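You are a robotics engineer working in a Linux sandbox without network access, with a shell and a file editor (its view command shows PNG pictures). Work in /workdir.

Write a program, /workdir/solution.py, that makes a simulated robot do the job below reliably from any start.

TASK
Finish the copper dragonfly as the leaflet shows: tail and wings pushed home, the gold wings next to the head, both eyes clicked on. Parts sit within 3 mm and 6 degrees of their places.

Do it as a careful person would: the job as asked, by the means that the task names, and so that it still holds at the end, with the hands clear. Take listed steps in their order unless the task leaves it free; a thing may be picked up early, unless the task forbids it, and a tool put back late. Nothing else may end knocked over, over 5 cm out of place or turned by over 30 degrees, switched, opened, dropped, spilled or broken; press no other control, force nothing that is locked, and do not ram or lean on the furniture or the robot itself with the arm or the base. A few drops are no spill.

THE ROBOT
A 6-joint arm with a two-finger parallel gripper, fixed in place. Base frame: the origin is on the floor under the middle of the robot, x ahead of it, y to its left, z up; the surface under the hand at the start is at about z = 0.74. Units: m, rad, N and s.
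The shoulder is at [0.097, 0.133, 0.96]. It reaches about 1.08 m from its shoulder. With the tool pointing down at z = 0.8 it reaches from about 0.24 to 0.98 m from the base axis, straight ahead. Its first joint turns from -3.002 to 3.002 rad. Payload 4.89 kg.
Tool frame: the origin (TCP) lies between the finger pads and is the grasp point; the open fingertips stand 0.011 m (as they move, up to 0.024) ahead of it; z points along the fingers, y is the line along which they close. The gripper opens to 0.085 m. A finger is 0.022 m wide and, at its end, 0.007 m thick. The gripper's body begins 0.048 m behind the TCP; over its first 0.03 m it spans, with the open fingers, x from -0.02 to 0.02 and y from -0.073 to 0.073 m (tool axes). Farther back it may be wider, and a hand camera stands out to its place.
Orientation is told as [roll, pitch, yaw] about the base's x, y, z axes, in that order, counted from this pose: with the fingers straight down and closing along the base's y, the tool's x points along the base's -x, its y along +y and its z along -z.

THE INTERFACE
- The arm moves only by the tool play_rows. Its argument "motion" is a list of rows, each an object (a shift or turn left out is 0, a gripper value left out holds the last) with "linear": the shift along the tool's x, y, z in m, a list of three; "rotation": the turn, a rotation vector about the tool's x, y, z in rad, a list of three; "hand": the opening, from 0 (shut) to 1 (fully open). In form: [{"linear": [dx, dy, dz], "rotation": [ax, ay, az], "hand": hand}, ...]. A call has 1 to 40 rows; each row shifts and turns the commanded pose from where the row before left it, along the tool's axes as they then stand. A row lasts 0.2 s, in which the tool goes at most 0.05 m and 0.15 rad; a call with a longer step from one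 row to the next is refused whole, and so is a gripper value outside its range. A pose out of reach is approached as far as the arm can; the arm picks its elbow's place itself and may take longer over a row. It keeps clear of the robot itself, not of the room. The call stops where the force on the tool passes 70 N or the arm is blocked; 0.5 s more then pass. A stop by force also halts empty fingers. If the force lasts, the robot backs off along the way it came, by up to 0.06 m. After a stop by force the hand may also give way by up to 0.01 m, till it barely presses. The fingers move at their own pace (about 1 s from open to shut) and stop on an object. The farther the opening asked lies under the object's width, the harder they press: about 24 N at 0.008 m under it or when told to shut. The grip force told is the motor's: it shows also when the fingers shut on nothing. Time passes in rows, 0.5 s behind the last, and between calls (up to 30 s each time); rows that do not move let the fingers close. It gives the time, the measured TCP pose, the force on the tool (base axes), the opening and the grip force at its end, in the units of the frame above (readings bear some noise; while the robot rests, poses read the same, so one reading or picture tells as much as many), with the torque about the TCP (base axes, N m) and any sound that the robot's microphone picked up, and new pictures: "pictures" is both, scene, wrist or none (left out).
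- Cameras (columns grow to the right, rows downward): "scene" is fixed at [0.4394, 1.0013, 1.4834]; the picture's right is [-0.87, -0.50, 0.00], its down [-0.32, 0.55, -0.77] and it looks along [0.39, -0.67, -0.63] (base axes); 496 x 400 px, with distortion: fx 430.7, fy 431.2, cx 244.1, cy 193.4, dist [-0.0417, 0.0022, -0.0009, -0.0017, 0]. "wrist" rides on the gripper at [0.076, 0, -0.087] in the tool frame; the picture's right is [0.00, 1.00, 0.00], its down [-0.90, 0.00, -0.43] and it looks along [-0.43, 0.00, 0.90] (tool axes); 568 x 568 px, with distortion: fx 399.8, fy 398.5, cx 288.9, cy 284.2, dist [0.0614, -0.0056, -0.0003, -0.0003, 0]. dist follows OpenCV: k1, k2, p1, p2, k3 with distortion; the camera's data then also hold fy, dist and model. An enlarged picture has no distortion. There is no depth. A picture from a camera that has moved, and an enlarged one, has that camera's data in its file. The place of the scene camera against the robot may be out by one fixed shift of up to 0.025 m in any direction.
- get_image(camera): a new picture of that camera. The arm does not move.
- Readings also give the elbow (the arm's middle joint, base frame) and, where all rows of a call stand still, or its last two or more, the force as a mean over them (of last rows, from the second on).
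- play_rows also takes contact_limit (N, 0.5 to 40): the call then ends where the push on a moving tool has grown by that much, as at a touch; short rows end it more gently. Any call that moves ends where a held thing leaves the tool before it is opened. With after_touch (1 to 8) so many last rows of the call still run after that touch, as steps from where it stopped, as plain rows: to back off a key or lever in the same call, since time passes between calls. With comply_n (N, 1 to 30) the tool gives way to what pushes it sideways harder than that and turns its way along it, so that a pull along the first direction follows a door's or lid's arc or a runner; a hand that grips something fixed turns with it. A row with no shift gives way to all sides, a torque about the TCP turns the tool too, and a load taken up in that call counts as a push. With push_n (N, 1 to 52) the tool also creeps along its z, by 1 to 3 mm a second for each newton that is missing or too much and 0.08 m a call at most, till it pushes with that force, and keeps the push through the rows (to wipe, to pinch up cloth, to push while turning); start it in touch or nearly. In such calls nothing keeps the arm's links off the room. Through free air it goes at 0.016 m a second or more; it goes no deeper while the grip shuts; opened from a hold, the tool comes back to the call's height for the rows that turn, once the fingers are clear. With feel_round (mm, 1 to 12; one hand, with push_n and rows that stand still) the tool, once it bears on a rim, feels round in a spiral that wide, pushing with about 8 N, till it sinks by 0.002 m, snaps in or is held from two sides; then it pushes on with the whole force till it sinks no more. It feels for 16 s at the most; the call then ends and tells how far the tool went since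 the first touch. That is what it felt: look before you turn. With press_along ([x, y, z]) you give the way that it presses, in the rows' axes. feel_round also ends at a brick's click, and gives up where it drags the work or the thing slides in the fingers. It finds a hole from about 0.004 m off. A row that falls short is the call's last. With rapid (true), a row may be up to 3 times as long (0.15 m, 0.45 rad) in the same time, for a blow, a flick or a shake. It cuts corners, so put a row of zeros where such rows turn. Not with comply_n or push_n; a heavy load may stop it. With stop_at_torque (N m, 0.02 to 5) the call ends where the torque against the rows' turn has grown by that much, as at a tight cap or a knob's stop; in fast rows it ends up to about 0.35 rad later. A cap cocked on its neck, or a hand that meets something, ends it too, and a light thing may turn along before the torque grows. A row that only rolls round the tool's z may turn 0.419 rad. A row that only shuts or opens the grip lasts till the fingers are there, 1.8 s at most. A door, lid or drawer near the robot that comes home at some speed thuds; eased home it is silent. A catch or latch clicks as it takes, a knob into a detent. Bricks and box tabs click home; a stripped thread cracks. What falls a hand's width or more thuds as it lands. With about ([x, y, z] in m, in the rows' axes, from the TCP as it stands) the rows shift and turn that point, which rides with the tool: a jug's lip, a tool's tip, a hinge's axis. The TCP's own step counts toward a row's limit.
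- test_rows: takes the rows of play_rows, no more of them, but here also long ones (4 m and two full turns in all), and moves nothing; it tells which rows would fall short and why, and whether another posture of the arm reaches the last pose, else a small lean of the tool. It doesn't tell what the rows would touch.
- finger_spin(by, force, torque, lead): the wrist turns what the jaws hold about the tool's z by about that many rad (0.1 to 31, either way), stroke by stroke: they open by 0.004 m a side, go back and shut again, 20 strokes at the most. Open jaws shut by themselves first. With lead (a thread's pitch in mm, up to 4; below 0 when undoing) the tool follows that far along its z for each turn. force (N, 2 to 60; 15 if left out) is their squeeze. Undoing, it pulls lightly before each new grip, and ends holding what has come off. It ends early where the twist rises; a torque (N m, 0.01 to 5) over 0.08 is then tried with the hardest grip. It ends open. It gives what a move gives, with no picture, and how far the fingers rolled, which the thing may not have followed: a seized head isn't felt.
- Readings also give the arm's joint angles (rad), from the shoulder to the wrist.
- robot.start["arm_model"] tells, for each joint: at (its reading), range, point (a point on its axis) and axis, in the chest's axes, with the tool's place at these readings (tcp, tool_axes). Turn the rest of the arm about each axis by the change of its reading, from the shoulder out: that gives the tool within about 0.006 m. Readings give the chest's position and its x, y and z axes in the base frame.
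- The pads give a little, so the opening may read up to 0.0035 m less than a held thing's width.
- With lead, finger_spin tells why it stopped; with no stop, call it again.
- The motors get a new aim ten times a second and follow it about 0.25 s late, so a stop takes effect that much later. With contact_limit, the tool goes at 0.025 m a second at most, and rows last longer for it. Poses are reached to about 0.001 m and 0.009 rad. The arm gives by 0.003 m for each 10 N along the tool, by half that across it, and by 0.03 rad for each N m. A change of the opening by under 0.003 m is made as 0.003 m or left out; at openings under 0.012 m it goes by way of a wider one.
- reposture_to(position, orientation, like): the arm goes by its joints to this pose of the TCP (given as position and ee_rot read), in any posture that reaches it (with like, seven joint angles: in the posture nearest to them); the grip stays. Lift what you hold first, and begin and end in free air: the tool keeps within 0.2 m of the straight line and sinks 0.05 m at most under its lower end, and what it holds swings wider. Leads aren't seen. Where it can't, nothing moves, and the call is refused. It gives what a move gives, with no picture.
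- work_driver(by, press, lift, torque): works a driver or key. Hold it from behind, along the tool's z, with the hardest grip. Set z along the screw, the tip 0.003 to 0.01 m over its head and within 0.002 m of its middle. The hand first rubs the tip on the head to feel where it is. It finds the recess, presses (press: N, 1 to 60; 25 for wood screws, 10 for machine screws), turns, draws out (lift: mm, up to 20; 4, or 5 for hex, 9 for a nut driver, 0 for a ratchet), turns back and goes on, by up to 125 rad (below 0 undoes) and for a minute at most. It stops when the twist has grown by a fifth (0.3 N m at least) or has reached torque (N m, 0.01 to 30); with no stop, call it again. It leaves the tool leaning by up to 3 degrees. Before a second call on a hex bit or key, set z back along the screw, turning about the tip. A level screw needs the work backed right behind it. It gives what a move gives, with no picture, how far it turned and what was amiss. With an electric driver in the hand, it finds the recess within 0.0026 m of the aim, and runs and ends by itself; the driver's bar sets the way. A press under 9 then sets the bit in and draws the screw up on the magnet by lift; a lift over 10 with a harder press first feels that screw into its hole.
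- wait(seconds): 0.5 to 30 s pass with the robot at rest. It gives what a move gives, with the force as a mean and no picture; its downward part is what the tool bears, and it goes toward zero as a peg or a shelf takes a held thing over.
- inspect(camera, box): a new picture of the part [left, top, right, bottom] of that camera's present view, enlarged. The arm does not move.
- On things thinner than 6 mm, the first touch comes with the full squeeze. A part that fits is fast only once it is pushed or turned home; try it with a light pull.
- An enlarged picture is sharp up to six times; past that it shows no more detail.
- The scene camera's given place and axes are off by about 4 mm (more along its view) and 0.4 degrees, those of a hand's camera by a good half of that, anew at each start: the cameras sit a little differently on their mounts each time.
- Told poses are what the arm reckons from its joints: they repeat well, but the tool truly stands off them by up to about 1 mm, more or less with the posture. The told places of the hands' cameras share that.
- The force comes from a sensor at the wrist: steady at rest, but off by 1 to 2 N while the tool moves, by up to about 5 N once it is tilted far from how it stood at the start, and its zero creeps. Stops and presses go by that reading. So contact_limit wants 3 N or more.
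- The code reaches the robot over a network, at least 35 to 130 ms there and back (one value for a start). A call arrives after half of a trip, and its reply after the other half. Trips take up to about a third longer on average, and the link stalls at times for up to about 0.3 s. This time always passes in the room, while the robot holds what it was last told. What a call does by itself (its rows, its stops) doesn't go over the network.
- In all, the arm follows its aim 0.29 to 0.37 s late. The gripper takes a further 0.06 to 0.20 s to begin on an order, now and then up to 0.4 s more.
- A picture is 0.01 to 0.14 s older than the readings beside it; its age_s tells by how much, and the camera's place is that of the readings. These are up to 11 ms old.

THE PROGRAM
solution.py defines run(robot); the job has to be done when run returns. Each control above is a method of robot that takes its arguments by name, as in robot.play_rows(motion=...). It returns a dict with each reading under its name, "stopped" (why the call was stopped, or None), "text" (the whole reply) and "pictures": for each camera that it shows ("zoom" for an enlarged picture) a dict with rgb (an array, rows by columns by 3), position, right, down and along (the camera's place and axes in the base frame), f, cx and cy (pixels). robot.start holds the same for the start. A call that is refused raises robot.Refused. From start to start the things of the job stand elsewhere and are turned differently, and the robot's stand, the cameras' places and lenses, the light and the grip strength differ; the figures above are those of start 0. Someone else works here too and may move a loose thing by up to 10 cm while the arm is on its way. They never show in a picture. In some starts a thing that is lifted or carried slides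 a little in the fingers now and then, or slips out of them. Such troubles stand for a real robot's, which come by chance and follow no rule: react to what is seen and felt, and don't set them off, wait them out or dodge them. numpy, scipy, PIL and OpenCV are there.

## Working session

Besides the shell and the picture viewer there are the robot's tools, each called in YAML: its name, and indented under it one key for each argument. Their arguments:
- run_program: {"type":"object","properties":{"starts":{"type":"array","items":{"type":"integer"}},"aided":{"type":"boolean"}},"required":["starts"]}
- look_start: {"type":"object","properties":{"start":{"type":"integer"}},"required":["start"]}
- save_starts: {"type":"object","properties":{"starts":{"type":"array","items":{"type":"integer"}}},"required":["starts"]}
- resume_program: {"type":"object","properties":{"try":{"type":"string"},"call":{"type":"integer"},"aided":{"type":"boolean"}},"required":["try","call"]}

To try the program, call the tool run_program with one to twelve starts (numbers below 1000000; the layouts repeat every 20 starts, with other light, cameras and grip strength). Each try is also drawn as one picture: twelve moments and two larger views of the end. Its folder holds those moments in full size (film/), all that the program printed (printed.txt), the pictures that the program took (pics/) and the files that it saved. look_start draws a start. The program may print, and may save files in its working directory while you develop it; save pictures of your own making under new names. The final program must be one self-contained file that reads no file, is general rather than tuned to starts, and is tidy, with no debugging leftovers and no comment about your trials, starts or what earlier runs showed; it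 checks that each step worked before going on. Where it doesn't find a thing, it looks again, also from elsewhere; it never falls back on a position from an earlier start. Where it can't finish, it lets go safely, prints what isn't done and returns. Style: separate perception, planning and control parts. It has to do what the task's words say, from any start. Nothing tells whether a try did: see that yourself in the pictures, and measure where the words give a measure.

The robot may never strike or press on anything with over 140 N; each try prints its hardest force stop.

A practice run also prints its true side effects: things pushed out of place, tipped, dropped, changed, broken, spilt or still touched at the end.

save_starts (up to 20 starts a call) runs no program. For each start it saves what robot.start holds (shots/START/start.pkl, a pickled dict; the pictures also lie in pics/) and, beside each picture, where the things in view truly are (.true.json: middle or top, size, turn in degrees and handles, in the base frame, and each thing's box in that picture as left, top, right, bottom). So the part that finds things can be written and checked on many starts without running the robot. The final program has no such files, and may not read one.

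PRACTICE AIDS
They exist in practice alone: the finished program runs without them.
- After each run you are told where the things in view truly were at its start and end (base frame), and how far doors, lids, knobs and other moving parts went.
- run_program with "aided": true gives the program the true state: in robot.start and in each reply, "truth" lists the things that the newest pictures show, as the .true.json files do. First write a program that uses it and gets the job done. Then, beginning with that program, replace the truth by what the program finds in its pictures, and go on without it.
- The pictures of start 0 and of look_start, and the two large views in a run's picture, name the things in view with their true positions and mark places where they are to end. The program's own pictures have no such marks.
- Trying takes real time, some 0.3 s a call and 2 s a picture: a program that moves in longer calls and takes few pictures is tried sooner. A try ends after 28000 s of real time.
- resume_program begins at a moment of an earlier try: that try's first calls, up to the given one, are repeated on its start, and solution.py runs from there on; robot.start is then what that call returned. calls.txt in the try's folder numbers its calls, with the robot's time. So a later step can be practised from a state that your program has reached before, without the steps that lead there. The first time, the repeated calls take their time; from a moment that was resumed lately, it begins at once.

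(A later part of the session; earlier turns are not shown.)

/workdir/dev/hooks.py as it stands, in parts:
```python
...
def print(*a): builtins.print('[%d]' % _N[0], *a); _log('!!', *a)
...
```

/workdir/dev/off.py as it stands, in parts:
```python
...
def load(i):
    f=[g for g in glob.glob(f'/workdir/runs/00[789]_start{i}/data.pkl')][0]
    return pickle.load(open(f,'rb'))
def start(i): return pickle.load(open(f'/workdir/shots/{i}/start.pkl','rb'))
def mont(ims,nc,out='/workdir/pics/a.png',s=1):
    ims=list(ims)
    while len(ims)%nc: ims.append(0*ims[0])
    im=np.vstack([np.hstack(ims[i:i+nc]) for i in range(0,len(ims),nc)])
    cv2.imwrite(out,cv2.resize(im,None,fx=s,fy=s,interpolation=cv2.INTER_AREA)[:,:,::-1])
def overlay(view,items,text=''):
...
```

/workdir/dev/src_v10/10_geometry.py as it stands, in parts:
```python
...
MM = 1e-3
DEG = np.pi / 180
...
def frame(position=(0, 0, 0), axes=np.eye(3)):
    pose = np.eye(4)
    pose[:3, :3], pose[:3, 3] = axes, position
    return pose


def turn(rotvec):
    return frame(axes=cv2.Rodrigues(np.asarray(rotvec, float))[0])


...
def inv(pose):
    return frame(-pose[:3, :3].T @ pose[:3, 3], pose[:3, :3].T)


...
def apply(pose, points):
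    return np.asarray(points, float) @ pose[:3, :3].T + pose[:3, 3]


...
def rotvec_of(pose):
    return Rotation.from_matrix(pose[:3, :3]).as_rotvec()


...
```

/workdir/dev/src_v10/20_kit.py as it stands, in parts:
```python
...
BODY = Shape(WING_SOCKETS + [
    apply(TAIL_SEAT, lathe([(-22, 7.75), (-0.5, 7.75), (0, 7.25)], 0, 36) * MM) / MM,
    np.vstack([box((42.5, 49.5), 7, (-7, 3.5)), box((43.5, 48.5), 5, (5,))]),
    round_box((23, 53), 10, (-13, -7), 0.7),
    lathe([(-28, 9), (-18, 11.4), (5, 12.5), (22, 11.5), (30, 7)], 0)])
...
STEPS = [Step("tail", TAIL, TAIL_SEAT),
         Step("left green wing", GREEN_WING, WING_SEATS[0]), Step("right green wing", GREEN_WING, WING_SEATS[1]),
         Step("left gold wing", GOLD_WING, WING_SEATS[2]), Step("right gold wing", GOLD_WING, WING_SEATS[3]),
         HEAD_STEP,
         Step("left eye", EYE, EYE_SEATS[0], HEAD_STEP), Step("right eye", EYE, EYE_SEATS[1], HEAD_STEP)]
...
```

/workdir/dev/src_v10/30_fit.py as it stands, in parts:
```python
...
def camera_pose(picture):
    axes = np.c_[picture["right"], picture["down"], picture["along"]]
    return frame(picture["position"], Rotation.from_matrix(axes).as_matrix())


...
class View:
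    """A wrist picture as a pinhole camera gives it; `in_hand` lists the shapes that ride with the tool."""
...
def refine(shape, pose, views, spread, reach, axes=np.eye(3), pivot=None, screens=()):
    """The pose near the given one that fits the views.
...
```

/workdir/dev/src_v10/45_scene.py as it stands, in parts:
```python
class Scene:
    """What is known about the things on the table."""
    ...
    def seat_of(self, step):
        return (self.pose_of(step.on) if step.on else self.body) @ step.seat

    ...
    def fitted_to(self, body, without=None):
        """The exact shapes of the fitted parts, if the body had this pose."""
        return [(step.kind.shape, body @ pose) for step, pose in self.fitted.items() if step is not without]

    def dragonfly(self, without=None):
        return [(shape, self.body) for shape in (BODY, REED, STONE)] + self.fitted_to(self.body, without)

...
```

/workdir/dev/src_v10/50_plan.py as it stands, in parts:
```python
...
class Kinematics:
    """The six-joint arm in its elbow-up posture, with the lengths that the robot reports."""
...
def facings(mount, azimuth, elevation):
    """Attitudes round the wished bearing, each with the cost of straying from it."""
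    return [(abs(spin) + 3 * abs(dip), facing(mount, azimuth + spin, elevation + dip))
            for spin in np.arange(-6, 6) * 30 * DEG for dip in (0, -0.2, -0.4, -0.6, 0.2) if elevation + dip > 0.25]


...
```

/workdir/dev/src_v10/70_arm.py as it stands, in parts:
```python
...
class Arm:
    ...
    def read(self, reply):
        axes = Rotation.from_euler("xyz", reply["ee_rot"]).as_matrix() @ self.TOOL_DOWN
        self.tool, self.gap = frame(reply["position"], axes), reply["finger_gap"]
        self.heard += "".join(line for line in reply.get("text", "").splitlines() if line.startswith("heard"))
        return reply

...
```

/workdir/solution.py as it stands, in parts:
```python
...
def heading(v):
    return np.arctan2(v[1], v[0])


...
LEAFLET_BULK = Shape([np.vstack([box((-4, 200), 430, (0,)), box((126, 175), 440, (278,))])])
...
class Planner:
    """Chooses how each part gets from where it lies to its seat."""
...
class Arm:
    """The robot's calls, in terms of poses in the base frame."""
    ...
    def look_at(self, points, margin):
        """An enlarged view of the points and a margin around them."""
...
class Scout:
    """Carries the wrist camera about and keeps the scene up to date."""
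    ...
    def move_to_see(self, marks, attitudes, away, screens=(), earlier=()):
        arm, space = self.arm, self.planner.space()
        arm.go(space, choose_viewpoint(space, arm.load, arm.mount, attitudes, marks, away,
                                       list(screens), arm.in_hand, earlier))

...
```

```bash
cd /workdir && cat src/30_fit.py; sed -n 1,75p src/45_scene.py
```

```text
# ======================================================================================
# Perception
# ======================================================================================

ARM_ERROR = 0.15 * MM   # the weight given to the told poses when views from several places are joined
DEPTH_ERROR = 1.5 * MM  # how much nearer or farther than it is a glossy thing may look


def camera_pose(picture):
    axes = np.c_[picture["right"], picture["down"], picture["along"]]
    return frame(picture["position"], Rotation.from_matrix(axes).as_matrix())


def disc(radius):
    return cv2.getStructuringElement(cv2.MORPH_ELLIPSE, (2 * radius + 1,) * 2)


class View:
    """A wrist picture as a pinhole camera gives it; `in_hand` lists the shapes that ride with the tool."""

    def __init__(self, picture, camera, tool, in_hand):
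        self.f, self.centre = picture["f"], np.array([picture["cx"], picture["cy"]])
        self.rgb = np.ascontiguousarray(picture["rgb"], np.uint8)
        self.size = np.array(self.rgb.shape[1::-1])
        self.border = 6
        if picture.get("dist") is not None:
            ideal = np.array([[self.f, 0, self.centre[0]], [0, self.f, self.centre[1]], [0, 0, 1]])
            lens = ideal.copy()
            lens[1, 1] = picture["fy"]
            maps = cv2.initUndistortRectifyMap(lens, np.array(picture["dist"], float), None, ideal,
                                               tuple(map(int, self.size)), cv2.CV_32FC1)
            self.rgb = cv2.remap(self.rgb, *maps, cv2.INTER_LINEAR, borderMode=cv2.BORDER_REPLICATE)
            self.border = 16
        self.smooth = cv2.GaussianBlur(self.rgb.astype(np.float32), (0, 0), 0.9)
        self.camera, self.tool = camera, tool
        self.hand = [(shape, tool @ pose) for shape, pose in in_hand]

    def pinhole(self, points):
        return points[..., :2] / np.maximum(points[..., 2:], 1e-3) * self.f + self.centre

    def project(self, points):
        return self.pinhole(apply(inv(self.camera), points))

    def rays(self, pixels):
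        flat = (np.asarray(pixels, float) - self.centre) / self.f
        return np.concatenate([flat, np.ones_like(flat[..., :1])], -1) @ self.camera[:3, :3].T

    def on_level(self, pixels, height):
        """Where the pixels' rays meet a level plane."""
        rays = self.rays(pixels)
        return self.camera[:3, 3] + rays * (height - self.camera[2, 3]) / np.minimum(rays[..., 2:], -1e-3)

    def shows(self, points):
        """Which points lie in the picture and are not behind the hand."""
        pixels = self.project(points)
        inside = ((pixels > self.border) & (pixels < self.size - 1 - self.border)).all(1)
        return inside & ~screened(self.hand, self.camera[:3, 3], points, 0.7 * MM)

    def covered(self, things, margin):
        """A mask of the pixels that the things take up, grown by a margin in pixels."""
        mask = np.zeros(self.rgb.shape[:2], np.uint8)
        for shape, pose in things:
            for solid in shape.solids:
                pixels = np.clip(self.project(apply(pose, solid)), -9000, 9000)
                cv2.fillConvexPoly(mask, cv2.convexHull(pixels.astype(np.int32)), 1)
        return cv2.dilate(mask, disc(margin)) > 0

    def pixel_size(self, point):
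        return max(apply(inv(self.camera), point)[2], 0.03) / self.f

    def outline(self, shape, pose, screens=(), spacing=5):
        """The shape's visible edge points (in its own frame), their pixels and their normals."""
        eye = self.camera[:3, 3]
        step = spacing * self.pixel_size(pose[:3, 3])
        points, tangents = shape.outline(apply(inv(pose), eye), step)
        placed = apply(pose, points)
        seen = self.shows(placed) & ~screened(screens, eye, placed)
        pixels = self.project(placed[seen])
        along = unit(self.project(apply(pose, (points + 0.1 * MM * tangents)[seen])) - pixels)
        return points[seen], pixels, along[:, ::-1] * (-1, 1)

    def edges_near(self, pixels, normals, reach, keep=4):
        """Offsets along the normals of the strongest sharp edges; soft shading does not count."""
        steps = np.arange(-reach - 5, reach + 6)
        across = pixels[:, None] + steps[:, None] * normals[:, None]
        profile = 0
        for slide in range(-2, 3):
            at = (across + slide * normals[:, None, ::-1] * (-1, 1)).astype(np.float32)
            profile = profile + cv2.remap(self.smooth, at, None, cv2.INTER_LINEAR, borderMode=cv2.BORDER_REPLICATE) / 5
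        slope = (profile[:, 2:] - profile[:, :-2]) / 2
        here, around = slope[:, 3:-3], (slope[:, :-6] + slope[:, 6:]) / 2
        steep = np.linalg.norm(here, axis=2)
        sharp = np.minimum(((here - around) * here).sum(2) / (steep + 1e-6), steep)[:, 1:-1]
        before, peak, after = steep[:, :-2], steep[:, 1:-1], steep[:, 2:]
        is_edge = ((peak >= before) & (peak > after) & (sharp > 1.2) & (sharp > 0.4 * peak)
                   & (sharp > 0.15 * sharp.max(1, keepdims=True)))
        offsets = steps[5:-5] + 0.5 * (before - after) / np.minimum(before - 2 * peak + after, -1e-6)
        best = np.argsort(-sharp * is_edge, axis=1)[:, :keep]
        return np.take_along_axis(np.where(is_edge, offsets, 1e3), best, 1)


@dataclass
class Fit:
    pose: np.ndarray
    score: float  # the share of the visible outline that lies on edges in the pictures


SURE, FOUND, LIKELY = 0.75, 0.66, 0.55  # scores; a thing is found anew at a higher one than it is tracked


def best_of(fits):
    return max(fits, key=lambda fit: fit.score)


def align(shape, views, place, unknowns, reach, screens=()):
    """Moves a shape's outline onto the edges in the views.

    place(x) gives the shape's pose as each view sees it; x is scaled to its prior's spread.
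    Returns x and the share of the outline that met an edge.
    """
    x, score = np.zeros(unknowns), 0.0
    first = np.clip(reach / views[0].pixel_size(place(x)[0][:3, 3]), 4, 60)
    for span in np.r_[np.geomspace(first, 4, 6), 4].round().astype(int):
        poses = place(x)
        nudged = [place(x + 0.01 * nudge) for nudge in np.eye(unknowns)]
        slopes, offsets = [], []
        for k, view in enumerate(views):
            points, pixels, normals = view.outline(shape, poses[k], screens)
            if len(points):
                offsets.append(view.edges_near(pixels, normals, span))
                slopes.append(np.stack([((view.project(apply(n[k], points)) - pixels) * normals).sum(1)
                                        for n in nudged], 1) / 0.01)
        if sum(map(len, offsets)) < 12:
            return x, 0.0
        slopes, offsets, step = np.vstack(slopes), np.vstack(offsets), np.zeros(unknowns)
        for limit in np.maximum(span * 0.85 ** np.arange(8), 1.5):
            misses = offsets - (slopes @ step)[:, None]
            miss = misses[np.arange(len(misses)), np.abs(misses).argmin(1)]
            weighted = slopes.T * np.clip(1 - (miss / limit) ** 2, 0, 1) ** 2 / limit ** 2
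            step = np.linalg.solve(weighted @ slopes + np.eye(unknowns), weighted @ (miss + slopes @ step) - x)
        x, score = x + step, float(np.mean(np.abs(miss) < 1.3))
    return x, score


def refine(shape, pose, views, spread, reach, axes=np.eye(3), pivot=None, screens=()):
    """The pose near the given one that fits the views.

    spread: how far it may be off along and about the axes, in millimetres and degrees.
    """
    if pivot is None:
        pivot = apply(pose, shape.middle)
    centre, scale = frame(pivot, axes), np.array(spread) * np.repeat([MM, DEG], 3)
    local, sight = inv(centre) @ pose, unit(pivot - views[0].camera[:3, 3])

    def moved(x):
        return centre @ twist(x[:6] * scale) @ local

    def place(x):
        common = moved(x)
        return [frame(shift) @ common for shift in (sight * x[6] * DEPTH_ERROR, *x[7:].reshape(-1, 3) * ARM_ERROR)]

    x, score = align(shape, views, place, 4 + 3 * len(views), reach, screens)
    return Fit(rigid(moved(x)), score)


def track(shape, pose, view, spread, screens):
    """A known thing's pose, corrected by a view if enough of the thing shows in it."""
    if len(view.outline(shape, pose, screens)[0]) < 40:
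        return Fit(pose, 1.0)
    return refine(shape, pose, [view], spread, 4 * MM, screens=screens)


class EdgeMap:
    """A shrunken view's edges, sorted by direction and widened, for matching whole outlines."""

    SHRINK, BINS, PAD = 3, 12, 92

    def __init__(self, view):
        self.view = view
        small = cv2.resize(view.smooth, None, fx=1 / self.SHRINK, fy=1 / self.SHRINK, interpolation=cv2.INTER_AREA)
        small = np.log(small + 20)
        du, dv = (cv2.Sobel(small, cv2.CV_32F, *order) / 8 for order in ((1, 0), (0, 1)))
        uu, vv, uv = (du * du).sum(2), (dv * dv).sum(2), (du * dv).sum(2)
        strength, angle = (uu + vv) / (uu + vv + 0.05 ** 2), np.arctan2(2 * uv, uu - vv) / 2
        self.layers = []
        for k in range(self.BINS):
            layer = (strength * np.cos(angle - k * np.pi / self.BINS) ** 12).astype(np.float32)
            self.layers.append(np.pad(cv2.GaussianBlur(cv2.dilate(layer, np.ones((3, 3))), (0, 0), 1), self.PAD))

    def match(self, shape, pose, reach, screens):
        """How well the outline fits when slid by up to `reach`, and that slide in pixels."""
        _, pixels, normals = self.view.outline(shape, pose, screens, spacing=10)
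        if len(pixels) < 8:
            return 0.0, np.zeros(2)
        span = int(min(reach / self.view.pixel_size(pose[:3, 3]) / self.SHRINK, self.PAD - 2)) + 1
        bins = np.round(np.arctan2(normals[:, 1], normals[:, 0]) / np.pi * self.BINS).astype(int) % self.BINS
        cells = ((pixels + 0.5) / self.SHRINK).astype(int) + self.PAD - span
        votes = sum(self.layers[k][v:v + 2 * span + 1, u:u + 2 * span + 1] for k, (u, v) in zip(bins, cells))
        row, column = np.unravel_index(votes.argmax(), votes.shape)
        return votes.max() / len(pixels), (np.array([column, row]) - span) * self.SHRINK


def propose(shape, view, attitudes, spot, reach, screens=(), count=4):
    """The likeliest poses near a spot, from attitudes (a height and a turn each) slid on the level."""
    edges, found = EdgeMap(view), []
    pixel = view.project(spot)
    for attitude in attitudes:
        centre = apply(attitude, shape.middle)
        guess = frame(view.on_level(pixel, centre[2]) - centre) @ attitude
        score, slide = edges.match(shape, guess, reach, screens)
        found.append(Fit(frame(view.on_level(pixel + slide, centre[2]) - centre) @ attitude, score))
    return sorted(found, key=lambda fit: -fit.score)[:count]


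def spot_body(view, attitudes, spot, fitted_to=lambda pose: ()):
    """The body's pose near a spot, from one view."""
    return best_of(refine(BODY, guess.pose, [view], (5, 5, 5, 0.1, 0.1, 5), 5 * MM, screens=fitted_to(guess.pose))
                   for guess in propose(BODY, view, attitudes, spot, 0.04))


def calibrate(pose, views):
    """The body's pose and the error in the camera's mounting, from views from several sides."""
    attitudes = [frame(Z * rise * MM) @ pose for rise in either_way(8, 16)]
    singles = [spot_body(view, attitudes, apply(pose, BODY.middle)) for view in views]
    equations = np.vstack([np.c_[np.eye(3), -view.camera[:3, :3], (fit.pose - pose)[:3, 3]]
                           for view, fit in zip(views, singles) if fit.score > LIKELY] + [0.05 * np.eye(6, 7)])
    rough = np.linalg.lstsq(equations[:, :6], equations[:, 6], rcond=None)[0]
    body_spread = np.r_[[5 * MM] * 3, 0.1 * DEG, 0.1 * DEG, 3 * DEG]
    mount_spread = np.repeat([3 * MM, 0.3 * DEG], 3)

    def unpack(x):
        return (frame(rough[:3]) @ pose @ twist(x[:6] * body_spread), frame(rough[3:]) @ twist(x[6:12] * mount_spread),
                x[12:].reshape(-1, 3) * ARM_ERROR)

    def place(x):
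        body, error, shifts = unpack(x)
        return [v.camera @ inv(frame(shift) @ v.camera @ error) @ body for v, shift in zip(views, shifts)]

    x, score = align(BODY, views, place, 12 + 3 * len(views), 5 * MM)
    body, error, _ = unpack(x)
    return Fit(body, score), error


class Scene:
    """What is known about the things on the table."""

    def __init__(self):
        self.table, self.table_middle = TABLE_HEIGHT, None
        self.body = None     # its pose
        self.fitted = {}     # for each step begun, the pose of its part in the body's frame
        self.loose = []      # the parts that lie about
        self.boards, self.leaflets = [], []
        self.clearings = np.zeros((0, 3))

    def pose_of(self, step):
        """Where the step's part is, or will be."""
        return self.body @ self.fitted[step] if step in self.fitted else self.seat_of(step)

    def seat_of(self, step):
        return (self.pose_of(step.on) if step.on else self.body) @ step.seat

    def standing_off(self, step, pose):
        """How far a part at this pose is from home, along the seat's axis."""
        return apply(inv(self.seat_of(step)), pose[:3, 3]) @ step.kind.axis

    def engaged(self, step, pose):
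        """Whether a part at this pose is in line with the step's seat and at least half way home."""
        aside = np.cross(apply(inv(self.seat_of(step)) @ pose, step.kind.lead), step.kind.axis)
        return -3 * MM < self.standing_off(step, pose) < step.kind.depth / 2 and np.linalg.norm(aside) < 3 * MM

    def fitted_to(self, body, without=None):
        """The exact shapes of the fitted parts, if the body had this pose."""
        return [(step.kind.shape, body @ pose) for step, pose in self.fitted.items() if step is not without]

    def dragonfly(self, without=None):
        return [(shape, self.body) for shape in (BODY, REED, STONE)] + self.fitted_to(self.body, without)

    def coloured(self):
        """The known things that might be taken for a missing part."""
        return ([(BODY, self.body), (REED, self.body)] + self.fitted_to(self.body) + self.leaflets
                + [(part.kind.bulk, part.pose) for part in self.loose])

    def obstacles(self, without=None):
        things = self.boards + self.leaflets + ([] if self.body is None else [(BODY_BULK, self.body)])
        things += [(step.kind.bulk, self.pose_of(step)) for step in self.fitted if step is not without]
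        return things + [(part.kind.bulk, part.pose) for part in self.loose if part is not without]

    def from_edge(self, points):
        """How far points lie within the table's edges."""
        return (TABLE_SIZE / 2 - np.abs(points[..., :2] - self.table_middle)).min(-1)

    def levels(self, spot, margin):
        """The heights of the surfaces that a thing near the spot may lie on."""
        slabs = [(BOARD, pose, BOARD_HEIGHT) for _, pose in self.boards] + [(STONE, self.body, STONE_HEIGHT)]
        beyond = [(np.abs(apply(inv(pose), spot)) - shape.corners.max(0))[:2].max() for shape, pose, _ in slabs]
        heights = {height for (_, _, height), gap in zip(slabs, beyond) if gap < margin}
        return [self.table + height for height in (heights | {0} if min(beyond) > -margin else heights)]

    def attitudes(self, kind, spot):
        """The ways a part may be lying near the spot, in every turn about the vertical."""
        lying = [frame(Z * level) @ rest for level in self.levels(spot, 0.03) for rest in kind.rests]
        if kind.racked:
            lying.append(frame(Z * (self.table + RACK_HEIGHT)))
        return [turn(Z * yaw * DEG) @ pose for pose in lying for yaw in range(0, 360, 4 if kind.racked else 12)]

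    def enter(self, part):
        """Notes a part that was found, on a seat or loose; false if it is known already."""
        if any(np.linalg.norm(part.middle - apply(pose, shape.middle)) < 0.01 for shape, pose in
               self.fitted_to(self.body) + [(other.kind.shape, other.pose) for other in self.loose]
               if shape is part.kind.shape):
            return False
        for step in STEPS:
            if step.kind is part.kind and self.engaged(step, part.pose):
                self.fitted[step] = inv(self.body) @ self.seat_of(step)
                return True
        self.loose.append(part)
```

```bash
cd /workdir && cat > dev/measure3.py <<'E'
exec(open('/workdir/dev/off.py').read())
import json
# fine end measurement from the last two close-ups of a try (above + front); the truth only seeds the body fit
np.set_printoptions(precision=1,suppress=True,linewidth=200,floatmode='fixed')
ims=[]; allE={}
for line in open(sys.argv[1]):
    v=np.array(line.split(),float); s,v=int(v[0]),v[1:].reshape(-1,4)
    run=sorted(glob.glob(f'/workdir/runs/0*_start{s}'))[-1]
    body=frame((*(v[0,:2])*MM,.88))@turn(Z*(v[0,3]-90)*DEG)
    sc=Scene(); sc.body=body
    for st in STEPS: sc.fitted[st]=inv(body)@sc.seat_of(st)
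    views=[]
    for f in sorted(glob.glob(run+'/pics/*_zoom.json'))[-2:]:
        p=json.load(open(f)); p['rgb']=cv2.imread(f[:-4]+'png')[:,:,::-1]
        cam=camera_pose(p); w=View(p,cam,cam,[]); b=body
        for reach in (7,4): 
            fit=refine(BODY,b,[w],(4,4,3,.3,.3,1),reach*MM,screens=sc.fitted_to(b)); b=fit.pose
        w.camera=body@inv(b)@cam; w.sc=fit.score; views.append(w)
    out=[]; items=[(BODY,body)]
    for st in STEPS[:5]:
        seat=sc.seat_of(st); k=st.kind
        fit=refine(k.shape,seat@turn(Y*2*DEG),views,(2,.4,.4,2,2,2),3*MM,seat[:3,:3],seat[:3,3],sc.dragonfly(without=st))
        rel=inv(seat)@fit.pose; e=(apply(rel,k.shape.middle)-k.shape.middle)/MM
        out.append((e,np.linalg.norm(rotvec_of(rel))/DEG,fit.score,np.linalg.norm(rel[:3,3])/MM)); items.append((k.shape,fit.pose)); allE.setdefault(k.name,[]).append(e)
    print(s,'body',['%.2f'%w.sc for w in views],'tail',out[0][0],'%.1f mm %.1f deg sc %.2f'%(np.linalg.norm(out[0][0]),out[0][1],out[0][2]),'| wings',np.array([np.linalg.norm(o[0]) for o in out[1:]]),'deg',np.array([o[1] for o in out[1:]]),'root max %.1f'%max(o[3] for o in out))
    if s in (107,112): ims+=[overlay(w,items,str(s)) for w in views]
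for n,a in allE.items(): print(n,np.mean(a,0),np.std(a,0))
if ims: mont(ims,2)
E
python dev/measure3.py dev/ends_v10.txt
```

```text
84 body ['0.95', '0.97'] tail [ 0.4  0.4 -2.4] 2.5 mm 2.7 deg sc 0.79 | wings [1.7 1.7 2.1 2.0] deg [1.8 1.6 3.1 3.1] root max 0.5
104 body ['0.93', '0.96'] tail [ 0.2 -0.3 -2.3] 2.3 mm 2.6 deg sc 0.80 | wings [1.6 1.7 2.8 2.0] deg [1.8 1.5 2.8 3.2] root max 0.5
94 body ['0.95', '0.93'] tail [ 0.6  0.6 -2.6] 2.7 mm 2.6 deg sc 0.89 | wings [1.8 2.0 2.2 2.3] deg [2.3 2.5 3.7 4.0] root max 0.8
96 body ['0.95', '0.96'] tail [ 0.5  0.2 -2.6] 2.6 mm 2.6 deg sc 0.93 | wings [1.9 1.9 1.8 2.5] deg [2.0 3.0 1.3 4.0] root max 0.7
97 body ['0.95', '0.94'] tail [ 0.3  0.1 -1.7] 1.7 mm 1.9 deg sc 0.93 | wings [1.7 1.9 2.0 2.1] deg [1.7 1.7 3.5 3.3] root max 0.5
98 body ['0.97', '0.95'] tail [ 0.5  0.2 -2.3] 2.3 mm 2.5 deg sc 0.99 | wings [1.5 1.8 2.3 1.9] deg [1.3 1.9 3.3 1.9] root max 0.6
99 body ['0.93', '0.94'] tail [ 0.6 -0.3 -2.8] 2.8 mm 2.8 deg sc 0.92 | wings [2.2 1.8 1.8 2.5] deg [2.9 2.3 1.9 4.1] root max 0.7
101 body ['0.94', '0.93'] tail [ 0.4  0.5 -2.4] 2.5 mm 2.5 deg sc 0.96 | wings [2.2 1.7 2.5 2.1] deg [2.7 1.9 3.0 4.6] root max 0.5
105 body ['0.93', '0.96'] tail [ 0.5  0.7 -2.1] 2.3 mm 2.4 deg sc 0.84 | wings [1.8 1.9 1.9 2.7] deg [2.3 2.1 3.3 4.2] root max 0.6
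106 body ['0.96', '0.94'] tail [ 0.6  0.7 -2.4] 2.6 mm 2.5 deg sc 0.89 | wings [1.8 2.1 2.1 2.1] deg [2.1 2.4 4.2 3.7] root max 0.7
107 body ['0.93', '0.95'] tail [ 0.5  0.8 -2.2] 2.4 mm 2.4 deg sc 0.97 | wings [2.0 1.7 2.5 2.2] deg [2.4 1.7 4.2 4.4] root max 0.6
108 body ['0.95', '0.96'] tail [ 0.4  0.7 -2.3] 2.4 mm 2.3 deg sc 0.95 | wings [1.6 1.9 1.8 2.2] deg [1.9 2.0 1.9 2.2] root max 0.6
109 body ['0.97', '0.98'] tail [ 0.5  0.3 -1.8] 1.9 mm 2.0 deg sc 0.97 | wings [1.8 1.8 2.1 2.3] deg [1.9 1.8 3.6 4.6] root max 0.6
110 body ['0.94', '0.92'] tail [ 0.4  0.3 -1.8] 1.9 mm 2.0 deg sc 0.92 | wings [1.8 2.2 2.1 2.9] deg [2.2 2.6 4.5 5.3] root max 0.6
111 body ['0.94', '0.97'] tail [ 0.4  0.1 -1.7] 1.8 mm 1.9 deg sc 0.94 | wings [1.8 1.6 2.1 1.9] deg [2.0 1.4 3.1 2.7] root max 0.5
112 body ['0.96', '0.92'] tail [ 0.5  0.9 -2.3] 2.5 mm 2.5 deg sc 0.81 | wings [1.8 1.8 2.0 1.9] deg [2.1 2.2 4.1 3.3] root max 0.6
tail [ 0.5  0.4 -2.2] [0.1 0.3 0.3]
green wing [ 0.1 -0.0 -1.8] [0.2 0.2 0.2]
gold wing [-0.1 -0.0 -2.2] [0.1 0.3 0.3]
```

```bash
cd /workdir && sed -i "s|allE.setdefault(k.name,\[\]).append(e)|allE.setdefault(st.name,[]).append(np.r_[e,rotvec_of(rel)/DEG,fit.score*10])|" dev/measure3.py && echo "for n in list(allE)[3:]: print(n); print(np.array(allE[n]).T)" >> dev/measure3.py && python dev/measure3.py dev/ends_v10.txt | tail -22; sed -n 15,50p src/20_kit.py; grep -n "def wing_kind" -A32 src/20_kit.py; cat shots/0/pics/*scene.true.json | python -c "import json,sys; d=json.load(sys.stdin); print(json.dumps(d)[:1500])"
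```

```text
112 body ['0.96', '0.92'] tail [ 0.5  0.9 -2.3] 2.5 mm 2.5 deg sc 0.81 | wings [1.8 1.8 2.0 1.9] deg [2.1 2.2 4.1 3.3] root max 0.6
tail [ 0.5  0.4 -2.2 -0.1  2.3  0.3  9.1] [0.1 0.3 0.3 0.2 0.3 0.3 0.6]
left green wing [ 0.0  0.0 -1.8 -0.4  2.0  0.1  8.2] [0.1 0.2 0.2 0.4 0.4 0.1 0.6]
right green wing [ 0.1 -0.0 -1.8  0.4  1.9 -0.0  8.3] [0.2 0.2 0.2 0.6 0.3 0.1 0.6]
left gold wing [-0.1 -0.1 -2.1 -2.3  2.0  0.1  8.7] [0.1 0.2 0.3 1.2 0.3 0.2 0.7]
right gold wing [-0.1  0.1 -2.2  2.8  2.1 -0.1  8.7] [0.2 0.4 0.2 1.2 0.3 0.3 0.8]
left gold wing
[[-0.1 -0.2 -0.0 -0.1 -0.3 -0.2 -0.1 -0.2 -0.0 -0.0 -0.2 -0.1 -0.1 -0.1 -0.1 -0.4]
 [ 0.1 -0.1 -0.1 -0.1 -0.1 -0.1 -0.0 -0.1 -0.1 -0.3 -0.0  0.2 -0.3  0.2  0.2 -0.3]
 [-2.1 -2.8 -2.2 -1.8 -2.0 -2.3 -1.8 -2.5 -1.9 -2.1 -2.5 -1.8 -2.1 -2.1 -2.1 -1.9]
 [-2.4 -0.1 -3.2 -0.2 -3.0 -2.5 -1.1 -1.9 -2.8 -3.7 -3.4 -0.2 -3.0 -4.0 -2.4 -3.7]
 [ 1.9  2.8  2.0  1.3  1.9  2.2  1.5  2.3  1.8  2.0  2.4  1.9  2.0  2.1  2.0  1.8]
 [ 0.0  0.0  0.2  0.1  0.0  0.1  0.2  0.2 -0.1 -0.1  0.3  0.0  0.1  0.4  0.1 -0.5]
 [ 9.6  9.1  7.9  9.1  9.3  9.4  7.6  7.8  8.6  8.7  9.6  8.3  9.1  7.0  9.2  8.5]]
right gold wing
[[-0.1 -0.1  0.1 -0.1 -0.3 -0.1  0.0 -0.2 -0.2  0.1 -0.1  0.0 -0.1 -0.6 -0.1 -0.1]
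 [ 0.2 -0.2  0.2  0.5 -0.2  0.1 -0.1 -0.1  0.9 -0.4  0.2  0.2 -0.3 -0.7  0.1  0.3]
 [-2.0 -2.0 -2.2 -2.4 -2.0 -1.9 -2.5 -2.1 -2.6 -2.1 -2.2 -2.2 -2.2 -2.7 -1.9 -1.9]
 [ 2.5  2.6  3.3  3.2  2.7  0.2  3.1  4.0  3.3  3.2  3.8  0.1  3.9  4.5  2.0  2.9]
 [ 1.8  1.9  2.2  2.4  1.9  1.9  2.6  2.2  2.6  2.0  2.2  2.2  2.3  2.7  1.8  1.6]
 [-0.0 -0.2 -0.0  0.3 -0.1  0.1 -0.0 -0.4  0.6 -0.4 -0.2  0.1 -0.6 -0.9 -0.2  0.1]
 [ 9.4  9.1  8.9  8.6  9.3  9.7  8.5  7.9  9.0  8.6  8.0  8.5  6.2  9.4  9.3  8.6]]


def socket(x, y, z, azimuth, rise):
    """A socket's mouth on the body; its x axis points out of the hole."""
    return frame(np.array([x, y, z]) * MM) @ turn(Z * azimuth * DEG) @ turn(-Y * rise * DEG)


# The body's frame lies on the thorax's axis over the middle of the stone, x toward the head.
TAIL_SEAT = socket(-49.2, 0, 7.55, 180, 16)
WING_MOUTHS = ([socket(-17.4, side * 30.05, 9.6, side * 105, 18) for side in (1, -1)]
               + [socket(16.3, side * 30.33, 9.6, side * 79, 18) for side in (1, -1)])
WING_SEATS = [mouth @ frame(X * 1.7 * MM) for mouth in WING_MOUTHS]  # a tab is longer than its hole
HEAD_SEAT = frame((46 * MM, 0, -7 * MM)) @ turn(Z * 90 * DEG)
EYE_SEATS = [frame((side * 13.5 * MM, 0, 23 * MM)) for side in (1, -1)]  # in the head's frame

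WING_SOCKETS = [apply(mouth, box((-24, 0), 15, 10) * MM) / MM for mouth in WING_MOUTHS]
BODY = Shape(WING_SOCKETS + [
    apply(TAIL_SEAT, lathe([(-22, 7.75), (-0.5, 7.75), (0, 7.25)], 0, 36) * MM) / MM,
    np.vstack([box((42.5, 49.5), 7, (-7, 3.5)), box((43.5, 48.5), 5, (5,))]),
    round_box((23, 53), 10, (-13, -7), 0.7),
    lathe([(-28, 9), (-18, 11.4), (5, 12.5), (22, 11.5), (30, 7)], 0)])
STONE = Shape([round_box(120, 150, (-140, -96), 3)])
REED = Shape([np.vstack([box((-19, -5), (5, 19), (-96,)), box((-20, -6), (-41,), (-41,)),
                         box((-19, -5), (61,), (-49,))]),
              np.vstack([box((-18, -4), (4, 18), (-50,)), box(14, 14, (-10,))])])
BODY_BULK = Shape(WING_SOCKETS + [solid / MM for solid in REED.solids] + [
    apply(TAIL_SEAT, box((-22, 0), 15.5, 15.5) * MM) / MM,
    box((42.5, 49.5), 7, (-7, 5)), box((23, 53), 10, (-13, -7)),
    lathe([(-28, 10), (5, 13.5), (22, 12.5), (30, 7.5)], 0, 8), box(120, 150, (-140, -96))])

# The leaflet's frame lies in the middle of the sheet's lower edge; the sheet leans toward +x.
SHEET = Shape([np.vstack([box((0, 1), 420, (0,)), box((133, 134), 420, (265,))])])
LEAFLET_BULK = Shape([np.vstack([box((-4, 200), 430, (0,)), box((126, 175), 440, (278,))])])

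# A board's frame lies on the table under its middle, with the gold wing's rack toward -y.
BOARD = Shape([box(170, 235, (0, 18))])
222:def wing_kind(name, colour, length, half_widths, veins):
223-    shape, half = wing_shape(length, half_widths), max(half_widths)
224-    blade = [(x, side * w) for x, w in ((26, 7), (55, half), (length - 15, half), (length, 8)) for side in (1, -1)]
225-    bulk = Shape([box((-20, 0), 9, 4), box((0, 26), 12, 9), prism(blade, (-2, 2))])
226-    by_block = (grasps((13, 0, 0), 12, 10, (0,), either_way(10, 20))
227-                + grasps((13, 0, 0), 12, 10, (180,), either_way(10, 20), cost=0.3)
228-                + grasps((13, 0, 0), 12, 3, (0,), either_way(10, 20, 35), cost=0.8)
229-                + grasps((13, 0, 0), 12, 3, (180,), either_way(10, 20, 35), cost=1.1))
230-    flat = (grasps((13, 0, 1.5), 12, 4.5, (0, 180), (50, -50, 65, -65))
231-            + grasps((-10, 0, 2), 9, 5.5, (0, 180), either_way(25, 50), cost=3)
232-            + grasps((77, 0, 0), 2 * half, 2.5, (0, 180), either_way(20, 40), cost=LAST_RESORT))
233-    on_edge = sideways(grasps((13, 0, 0), 9, 4, (0, 180), (0,), cost=1, tipped=either_way(25))
234-                       + grasps((length / 2, 0, 0), 2, -4, (0, 180), (0,), cost=3, tipped=either_way(25))
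235-                       + grasps((length - 25, 0, 0), 2, 0, (0, 180), (0,), cost=4, tipped=either_way(25)))
236-    return Kind(name, colour, shape, bulk, spins_about(X, 2), [resting(shape, (0, 1, 0))], by_block, X, 20 * MM,
237-                (0.5, 2, 0.7), racked=True, close_up=veined(shape, length, veins), makeshifts=(*flat, *on_edge))
238-
239-
240-def tail_kind():
241-    shape = tail_shape()
242-    bulk = Shape([lathe([(-20, 4), (0, 4)], 0, 8), lathe([(0, 8), (120, 5)], 0, 8)])
243-    by_beads = (grasps((29, 0, 0), 14.6, 10, (0,), either_way(12, 24, 36))
244-                + grasps((29, 0, 0), 14.6, 10, (180,), either_way(12, 24, 36), cost=0.3)
245-                + grasps((29, 0, 0), 14.6, 5.5, (0, 180), either_way(18, 36), cost=0.8)
246-                + grasps((48, 0, 0), 13.6, 5, (0, 180), either_way(24), cost=1.1))
247-    places = (-10, 8, 5), (10, 15.6, 6), (50, 13, 5), (80, 11.6, 4), (105, 10, 3.5)
248-    anywhere = tuple(grasp for x, width, overlap in places
249-                     for grasp in grasps((x, 0, 0), width, overlap, (0, 180), either_way(25, 50), abs(x - 45) / 30))
250-    return Kind("tail", "copper", shape, bulk, spins_about(X, 24), [resting(shape, (0, 1.6, 0))],
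251-                by_beads, X, 20 * MM, (0.1, 1.5, 0.7), racked=True, makeshifts=anywhere)
252-
253-
254-def head_kind():
{"time_s": 0.0, "things": [{"name": "dragonfly body", "centre": [0.787, 0.286, 0.817], "size": [0.15, 0.12, 0.155], "yaw": -178.0, "tilt": 0, "foot_top_z": [0.74, 0.895], "box": [232, 156, 308, 241]}, {"name": "narrow gold wing", "centre": [0.734, 0.567, 0.774], "size": [0.15, 0.031, 0.009], "yaw": 71.0, "tilt": 0, "foot_top_z": [0.769, 0.778], "box": [197, 276, 259, 320]}, {"name": "narrow gold wing", "centre": [0.74, -0.013, 0.774], "size": [0.15, 0.031, 0.009], "yaw": -55.0, "tilt": 0, "foot_top_z": [0.769, 0.778], "box": [323, 139, 340, 168]}, {"name": "broad green wing", "centre": [0.812, 0.532, 0.774], "size": [0.135, 0.041, 0.009], "yaw": 71.0, "tilt": 0, "foot_top_z": [0.769, 0.778], "box": [178, 253, 232, 289]}, {"name": "broad green wing", "centre": [0.806, 0.042, 0.774], "size": [0.135, 0.041, 0.009], "yaw": -55.0, "tilt": 0, "foot_top_z": [0.769, 0.778], "box": [294, 143, 310, 170]}, {"name": "jointed tail", "centre": [0.877, 0.088, 0.774], "size": [0.14, 0.015, 0.015], "yaw": -55.0, "tilt": 0, "foot_top_z": [0.766, 0.781], "box": [269, 143, 277, 163]}, {"name": "dragonfly head", "centre": [0.874, 0.38, 0.754], "size": [0.05, 0.024, 0.029], "yaw": -180.0, "tilt": 0, "foot_top_z": [0.74, 0.769], "box": [210, 217, 229, 231]}, {"name": "bead eye", "centre": [0.684, 0.275, 0.748], "size": [0.017, 0.017, 0.016], "yaw": 151.0, "tilt": 0, "foot_top_z": [0.74, 0.756], "box": [306, 223, 314, 231]}, {"name": "bead eye", "centre": [0.651, 0.22, 0.748], "size": [0.017, 0.017,
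```

View /workdir/pics/a.png

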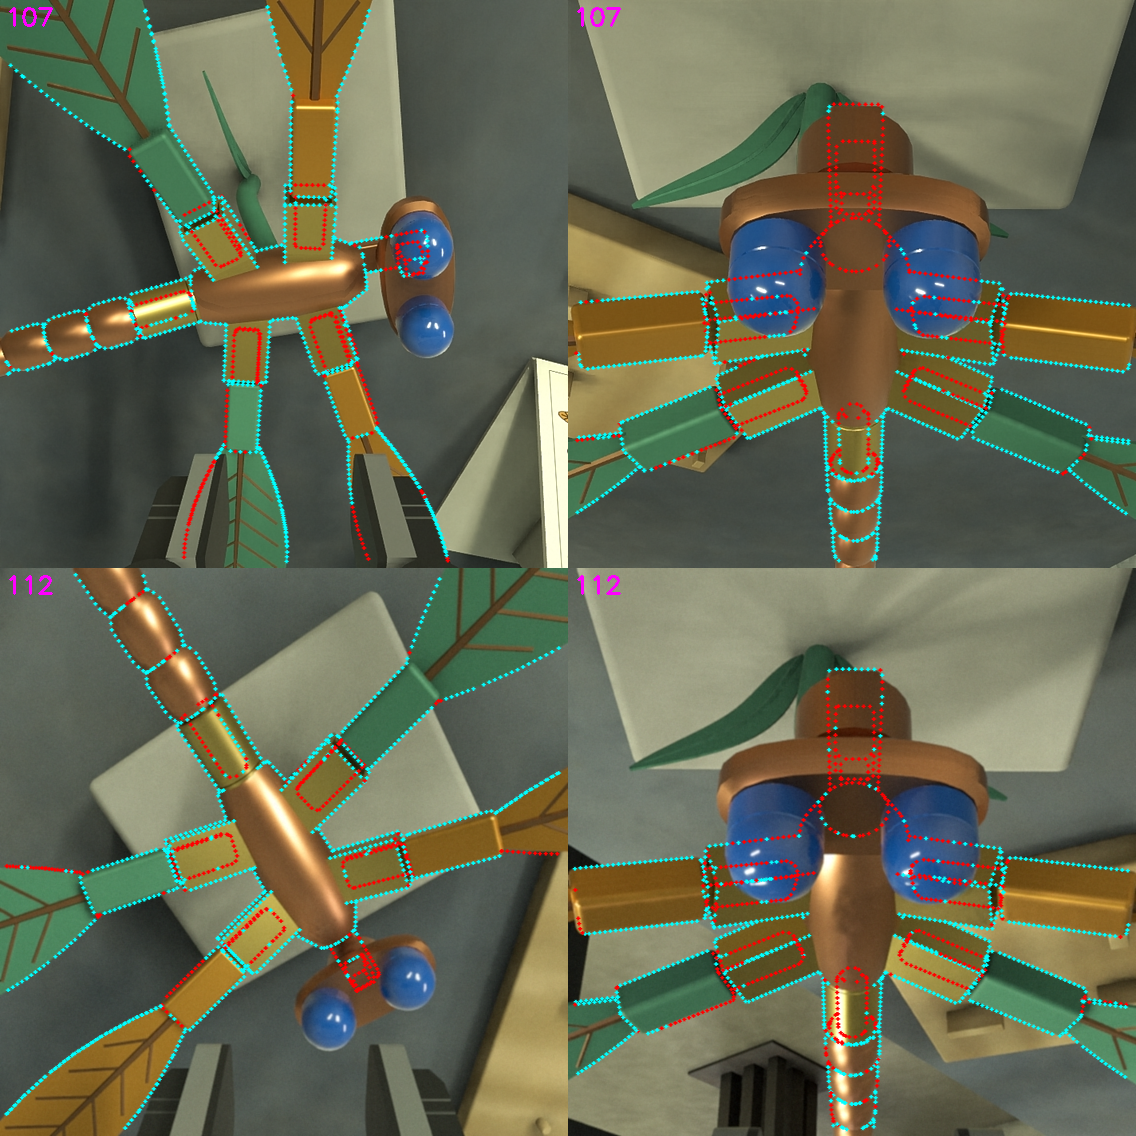

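```bash
cd /workdir && tail -2 runs/038_start110/calls.txt; grep -n "^def facings" -A16 src/*.py; grep -n "^def choose_viewpoint" -A28 src/*.py; grep -n "def space" -A6 src/60_moves.py
```

```text
361 762.9 s inspect
362 764.8 s play_rows
src/50_plan.py:185:def facings(mount, azimuth, elevation):
src/50_plan.py-186-    """Attitudes round the wished bearing, each with the cost of straying from it."""
src/50_plan.py-187-    return [(abs(spin) + 3 * abs(dip), facing(mount, azimuth + spin, elevation + dip))
src/50_plan.py-188-            for spin in np.arange(-6, 6) * 30 * DEG for dip in (0, -0.2, -0.4, -0.6, 0.2) if elevation + dip > 0.25]
src/50_plan.py-189-
src/50_plan.py-190-
src/50_plan.py-191-def choose_viewpoint(space, load, mount, attitudes, marks, away, screens, in_hand, earlier):
src/50_plan.py-192-    """The free pose, in one of the attitudes, that best shows the marks from a side unlike the earlier views'."""
src/50_plan.py-193-    target, options = marks.mean(0), []
src/50_plan.py-194-    bearings = [(0, (0, -0.2, 1)), (0.2, (0, -0.38, 1)), (0.3, (0.38, -0.33, 1)), (0.3, (-0.38, -0.33, 1))]
src/50_plan.py-195-    for (cost, axes), (extra, bearing), back in itertools.product(attitudes, bearings, (0, 0.04, 0.08, 0.15)):
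src/50_plan.py-196-        sight = axes @ apply(mount, unit(bearing) * (away + back))
src/50_plan.py-197-        options.append((cost + extra + 8 * back, frame(target - sight, axes)))
src/50_plan.py-198-    best, best_cost = None, np.inf
src/50_plan.py-199-    for cost, tool in sorted(options, key=lambda option: option[0]):
src/50_plan.py-200-        if cost > best_cost:
src/50_plan.py-201-            break
src/50_plan.py:191:def choose_viewpoint(space, load, mount, attitudes, marks, away, screens, in_hand, earlier):
src/50_plan.py-192-    """The free pose, in one of the attitudes, that best shows the marks from a side unlike the earlier views'."""
src/50_plan.py-193-    target, options = marks.mean(0), []
src/50_plan.py-194-    bearings = [(0, (0, -0.2, 1)), (0.2, (0, -0.38, 1)), (0.3, (0.38, -0.33, 1)), (0.3, (-0.38, -0.33, 1))]
src/50_plan.py-195-    for (cost, axes), (extra, bearing), back in itertools.product(attitudes, bearings, (0, 0.04, 0.08, 0.15)):
src/50_plan.py-196-        sight = axes @ apply(mount, unit(bearing) * (away + back))
src/50_plan.py-197-        options.append((cost + extra + 8 * back, frame(target - sight, axes)))
src/50_plan.py-198-    best, best_cost = None, np.inf
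src/50_plan.py-199-    for cost, tool in sorted(options, key=lambda option: option[0]):
src/50_plan.py-200-        if cost > best_cost:
src/50_plan.py-201-            break
src/50_plan.py-202-        cost += 15 * max(Space.SKY - space.altitude(tool, load), 0)
src/50_plan.py-203-        if cost < best_cost and space.clearance(tool, load) > 0.02:
src/50_plan.py-204-            things = screens + [(shape, tool @ pose) for shape, pose in in_hand]
src/50_plan.py-205-            eye = (tool @ mount)[:3, 3]
src/50_plan.py-206-            cost += 12 * screened(things, eye, marks).mean() + space.kinematics.strain(tool)
src/50_plan.py-207-            for view in earlier:
src/50_plan.py-208-                cost += 10 * max(0.5 - np.linalg.norm(unit(eye - target) - unit(view.camera[:3, 3] - target)), 0)
src/50_plan.py-209-            if cost < best_cost:
src/50_plan.py-210-                best, best_cost = tool, cost
src/50_plan.py-211-    if best is None:
src/50_plan.py-212-        raise NoWay("there is no free place to look from")
src/50_plan.py-213-    return best
100:    def space(self, without=None, before=None):
101-        """The space as it is, or as it will be once the steps before the given one are done."""
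102-        scene = self.scene
103-        coming = [step for step in STEPS[:STEPS.index(before)] if step not in scene.fitted] if before else []
104-        return Space(self.kinematics, scene.table,
105-                     scene.obstacles(without) + [(step.kind.bulk, scene.pose_of(step)) for step in coming])
106-
```

```bash
cd /workdir && cat dev/final_v10.py - > solution.py <<'E'


def run(robot):
    import pickle
    first = pickle.loads(START)
    now = robot.start
    try:
        robot.start = {**first, **{k: v for k, v in now.items() if k not in ("pictures",)}}
    except Exception:
        now.update({k: v for k, v in first.items() if k not in now or k == "pictures"})
    arm = Arm(robot)
    pic = robot.get_image(camera="wrist")["pictures"]["wrist"]
    arm.lens = pic
    arm.mount = inv(arm.tool) @ camera_pose(pic)
    scene = Scene()
    scene.body = frame((0.827, 0.177, 0.88)) @ turn(Z * (5 - 90) * DEG)
    for st in STEPS:
        scene.fitted[st] = inv(scene.body) @ scene.seat_of(st)
    scene.leaflets = [(LEAFLET_BULK, frame((1.085, 0.417, .74)) @ turn(Z * -86 * DEG) @ frame((0, -.095, 0)) @ turn(Z * np.pi / 2))]
    planner = Planner(Kinematics(first), scene)
    scout = Scout(arm, scene, planner)
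    for st in STEPS[3:5]:
        seat = scene.seat_of(st)
        marks = apply(seat, np.array([[-20, 0, 0], [30, 0, 0], [70, 16, 0], [70, -16, 0], [130, 0, 0]]) * MM)
        for aside, el in ((0, 0.5), (0.6, 0.5), (-0.6, 0.5)):
            try:
                scout.move_to_see(marks, [(3 * c, a) for c, a in facings(arm.mount, heading(-seat[:3, 0]) + aside, el)], 0.24)
                arm.look_at(np.vstack([marks, apply(scene.body, BODY.centres)]), 0.015)
            except Trouble as t:
                print(st.name, aside, t)
E
python - <<'E'
import pickle
d=pickle.load(open('/workdir/shots/10/start.pkl','rb')); print(d.keys())
E
ls shots; grep -n "class Kinematics" -A22 src/50_plan.py
```

```text
dict_keys(['stopped', 'text', 'time', 'position', 'ee_rot', 'wrist_force', 'wrist_torque', 'finger_gap', 'grasp_force', 'joint angles', 'elbow', 'chest position', 'chest axes', 'pictures', 'arm_model'])
0
1
10
11
12
13
14
15
16
17
18
19
2
3
4
5
6
7
8
9
23:class Kinematics:
24-    """The six-joint arm in its elbow-up posture, with the lengths that the robot reports."""
25-
26-    def __init__(self, start):
27-        model = start["arm_model"]
28-        point, axis = np.array(model["point"]), np.array(model["axis"])
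29-        self.shoulder = point[0] + start["chest position"]
30-        self.upper = np.linalg.norm(np.cross(point[3] - point[1], axis[1]))
31-        self.fore = np.linalg.norm(np.cross(point[4] - point[3], axis[1]))
32-        self.aside = (point[5] - point[0]) @ axis[1]
33-        self.wrist = abs((point[6] - point[5]) @ axis[5])
34-        self.hand = (model["tcp"] - point[5]) @ axis[6]
35-        limits = np.delete(model["range"], 2, axis=0)
36-        self.low = np.maximum(limits[:, 0] + 0.12, [-9, -9, 0.2, -9, 0.5, -9])
37-        self.high = np.minimum(limits[:, 1] - 0.12, [9, 9, 9, 9, np.pi - 0.5, 9])
38-
39-    def joints(self, tool):
40-        """The joint angles for a pose of the tool, or None if it is out of reach."""
41-        z = tool[:3, 2]
42-        centre = tool[:3, 3] - self.hand * z - self.shoulder
43-        radius = np.hypot(*centre[:2])
44-        if radius < 2 * self.aside:
45-            return None
```

save_starts:
  starts: [110]

```text
shots/110: start.pkl, pics/000_scene.true.json, pics/000_wrist.true.json
```

```bash
cd /workdir && python - <<'E'
import pickle,json,numpy as np
d=pickle.load(open('/workdir/shots/110/start.pkl','rb'))
first=json.loads(json.dumps({k:d[k] for k in ('arm_model','chest position')},default=lambda a:np.asarray(a).tolist()))
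s=open('solution.py').read()
a=s.index('    import pickle\n    first'); b=s.index('    scene = Scene()\n    scene.body = frame((0.827')
s=s[:a]+f'''    first = {first!r}
    robot.start["pictures"] = robot.get_image(camera="wrist")["pictures"]
    arm = Arm(robot)
'''+s[b:]
open('solution.py','w').write(s)
E
python -c "import solution"; rm -rf __pycache__; tail -22 solution.py | cut -c1-150
```

```text
def run(robot):
    first = {'arm_model': {'at': [-0.58887, -0.01239, 0.0, 1.86209, 1.8497, 1.57027, -0.58922], 'range': [[-2.96706, 2.96706], [-1.65806, 1.95477], [0
    robot.start["pictures"] = robot.get_image(camera="wrist")["pictures"]
    arm = Arm(robot)
    scene = Scene()
    scene.body = frame((0.827, 0.177, 0.88)) @ turn(Z * (5 - 90) * DEG)
    for st in STEPS:
        scene.fitted[st] = inv(scene.body) @ scene.seat_of(st)
    scene.leaflets = [(LEAFLET_BULK, frame((1.085, 0.417, .74)) @ turn(Z * -86 * DEG) @ frame((0, -.095, 0)) @ turn(Z * np.pi / 2))]
    planner = Planner(Kinematics(first), scene)
    scout = Scout(arm, scene, planner)
    for st in STEPS[3:5]:
        seat = scene.seat_of(st)
        marks = apply(seat, np.array([[-20, 0, 0], [30, 0, 0], [70, 16, 0], [70, -16, 0], [130, 0, 0]]) * MM)
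        for aside, el in ((0, 0.5), (0.6, 0.5), (-0.6, 0.5)):
            try:
                scout.move_to_see(marks, [(3 * c, a) for c, a in facings(arm.mount, heading(-seat[:3, 0]) + aside, el)], 0.24)
                arm.look_at(np.vstack([marks, apply(scene.body, BODY.centres)]), 0.015)
            except Trouble as t:
                print(st.name, aside, t)
```

resume_program:
  try: "038_start110"
  call: 362
  aided: true

```text
start 110: the program ran to its end; ended at 793 s after 13 calls; force stops 0; side effects: none; picture: runs/040_start110/film.png
truly, at the start (base frame, m): dragonfly body middle [0.827, 0.177, 0.817], turned 5.0 degrees; narrow gold wing middle [0.706, 0.368, 0.774], turned 121.0 degrees; narrow gold wing middle [0.666, -0.139, 0.774], turned -55.0 degrees; broad green wing middle [0.783, 0.406, 0.774], turned 121.0 degrees; broad green wing middle [0.732, -0.084, 0.774], turned -55.0 degrees; jointed tail middle [0.803, -0.037, 0.774], turned -55.0 degrees; dragonfly head middle [0.884, 0.379, 0.772], turned 172.0 degrees; bead eye middle [0.661, 0.205, 0.748], turned -135.0 degrees; bead eye middle [0.603, 0.222, 0.748], turned -163.0 degrees; tail board middle [0.731, -0.088, 0.757], turned -55.0 degrees
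truly, at the end (base frame, m): dragonfly body middle [0.827, 0.177, 0.817], turned 5.0 degrees; narrow gold wing middle [0.913, 0.159, 0.905], turned -6.0 degrees; narrow gold wing middle [0.745, 0.144, 0.905], turned -164.0 degrees; broad green wing middle [0.748, 0.2, 0.903], turned 170.0 degrees; broad green wing middle [0.9, 0.214, 0.903], turned 20.0 degrees; jointed tail middle [0.817, 0.275, 0.9], turned 96.0 degrees; dragonfly head middle [0.831, 0.132, 0.887], turned -174.0 degrees; bead eye middle [0.844, 0.133, 0.904], turned 159.0 degrees; bead eye middle [0.818, 0.13, 0.904], turned -21.0 degrees; head board middle [0.779, 0.407, 0.756], turned -59.0 degrees; tail board middle [0.731, -0.088, 0.757], turned -55.0 degrees
```

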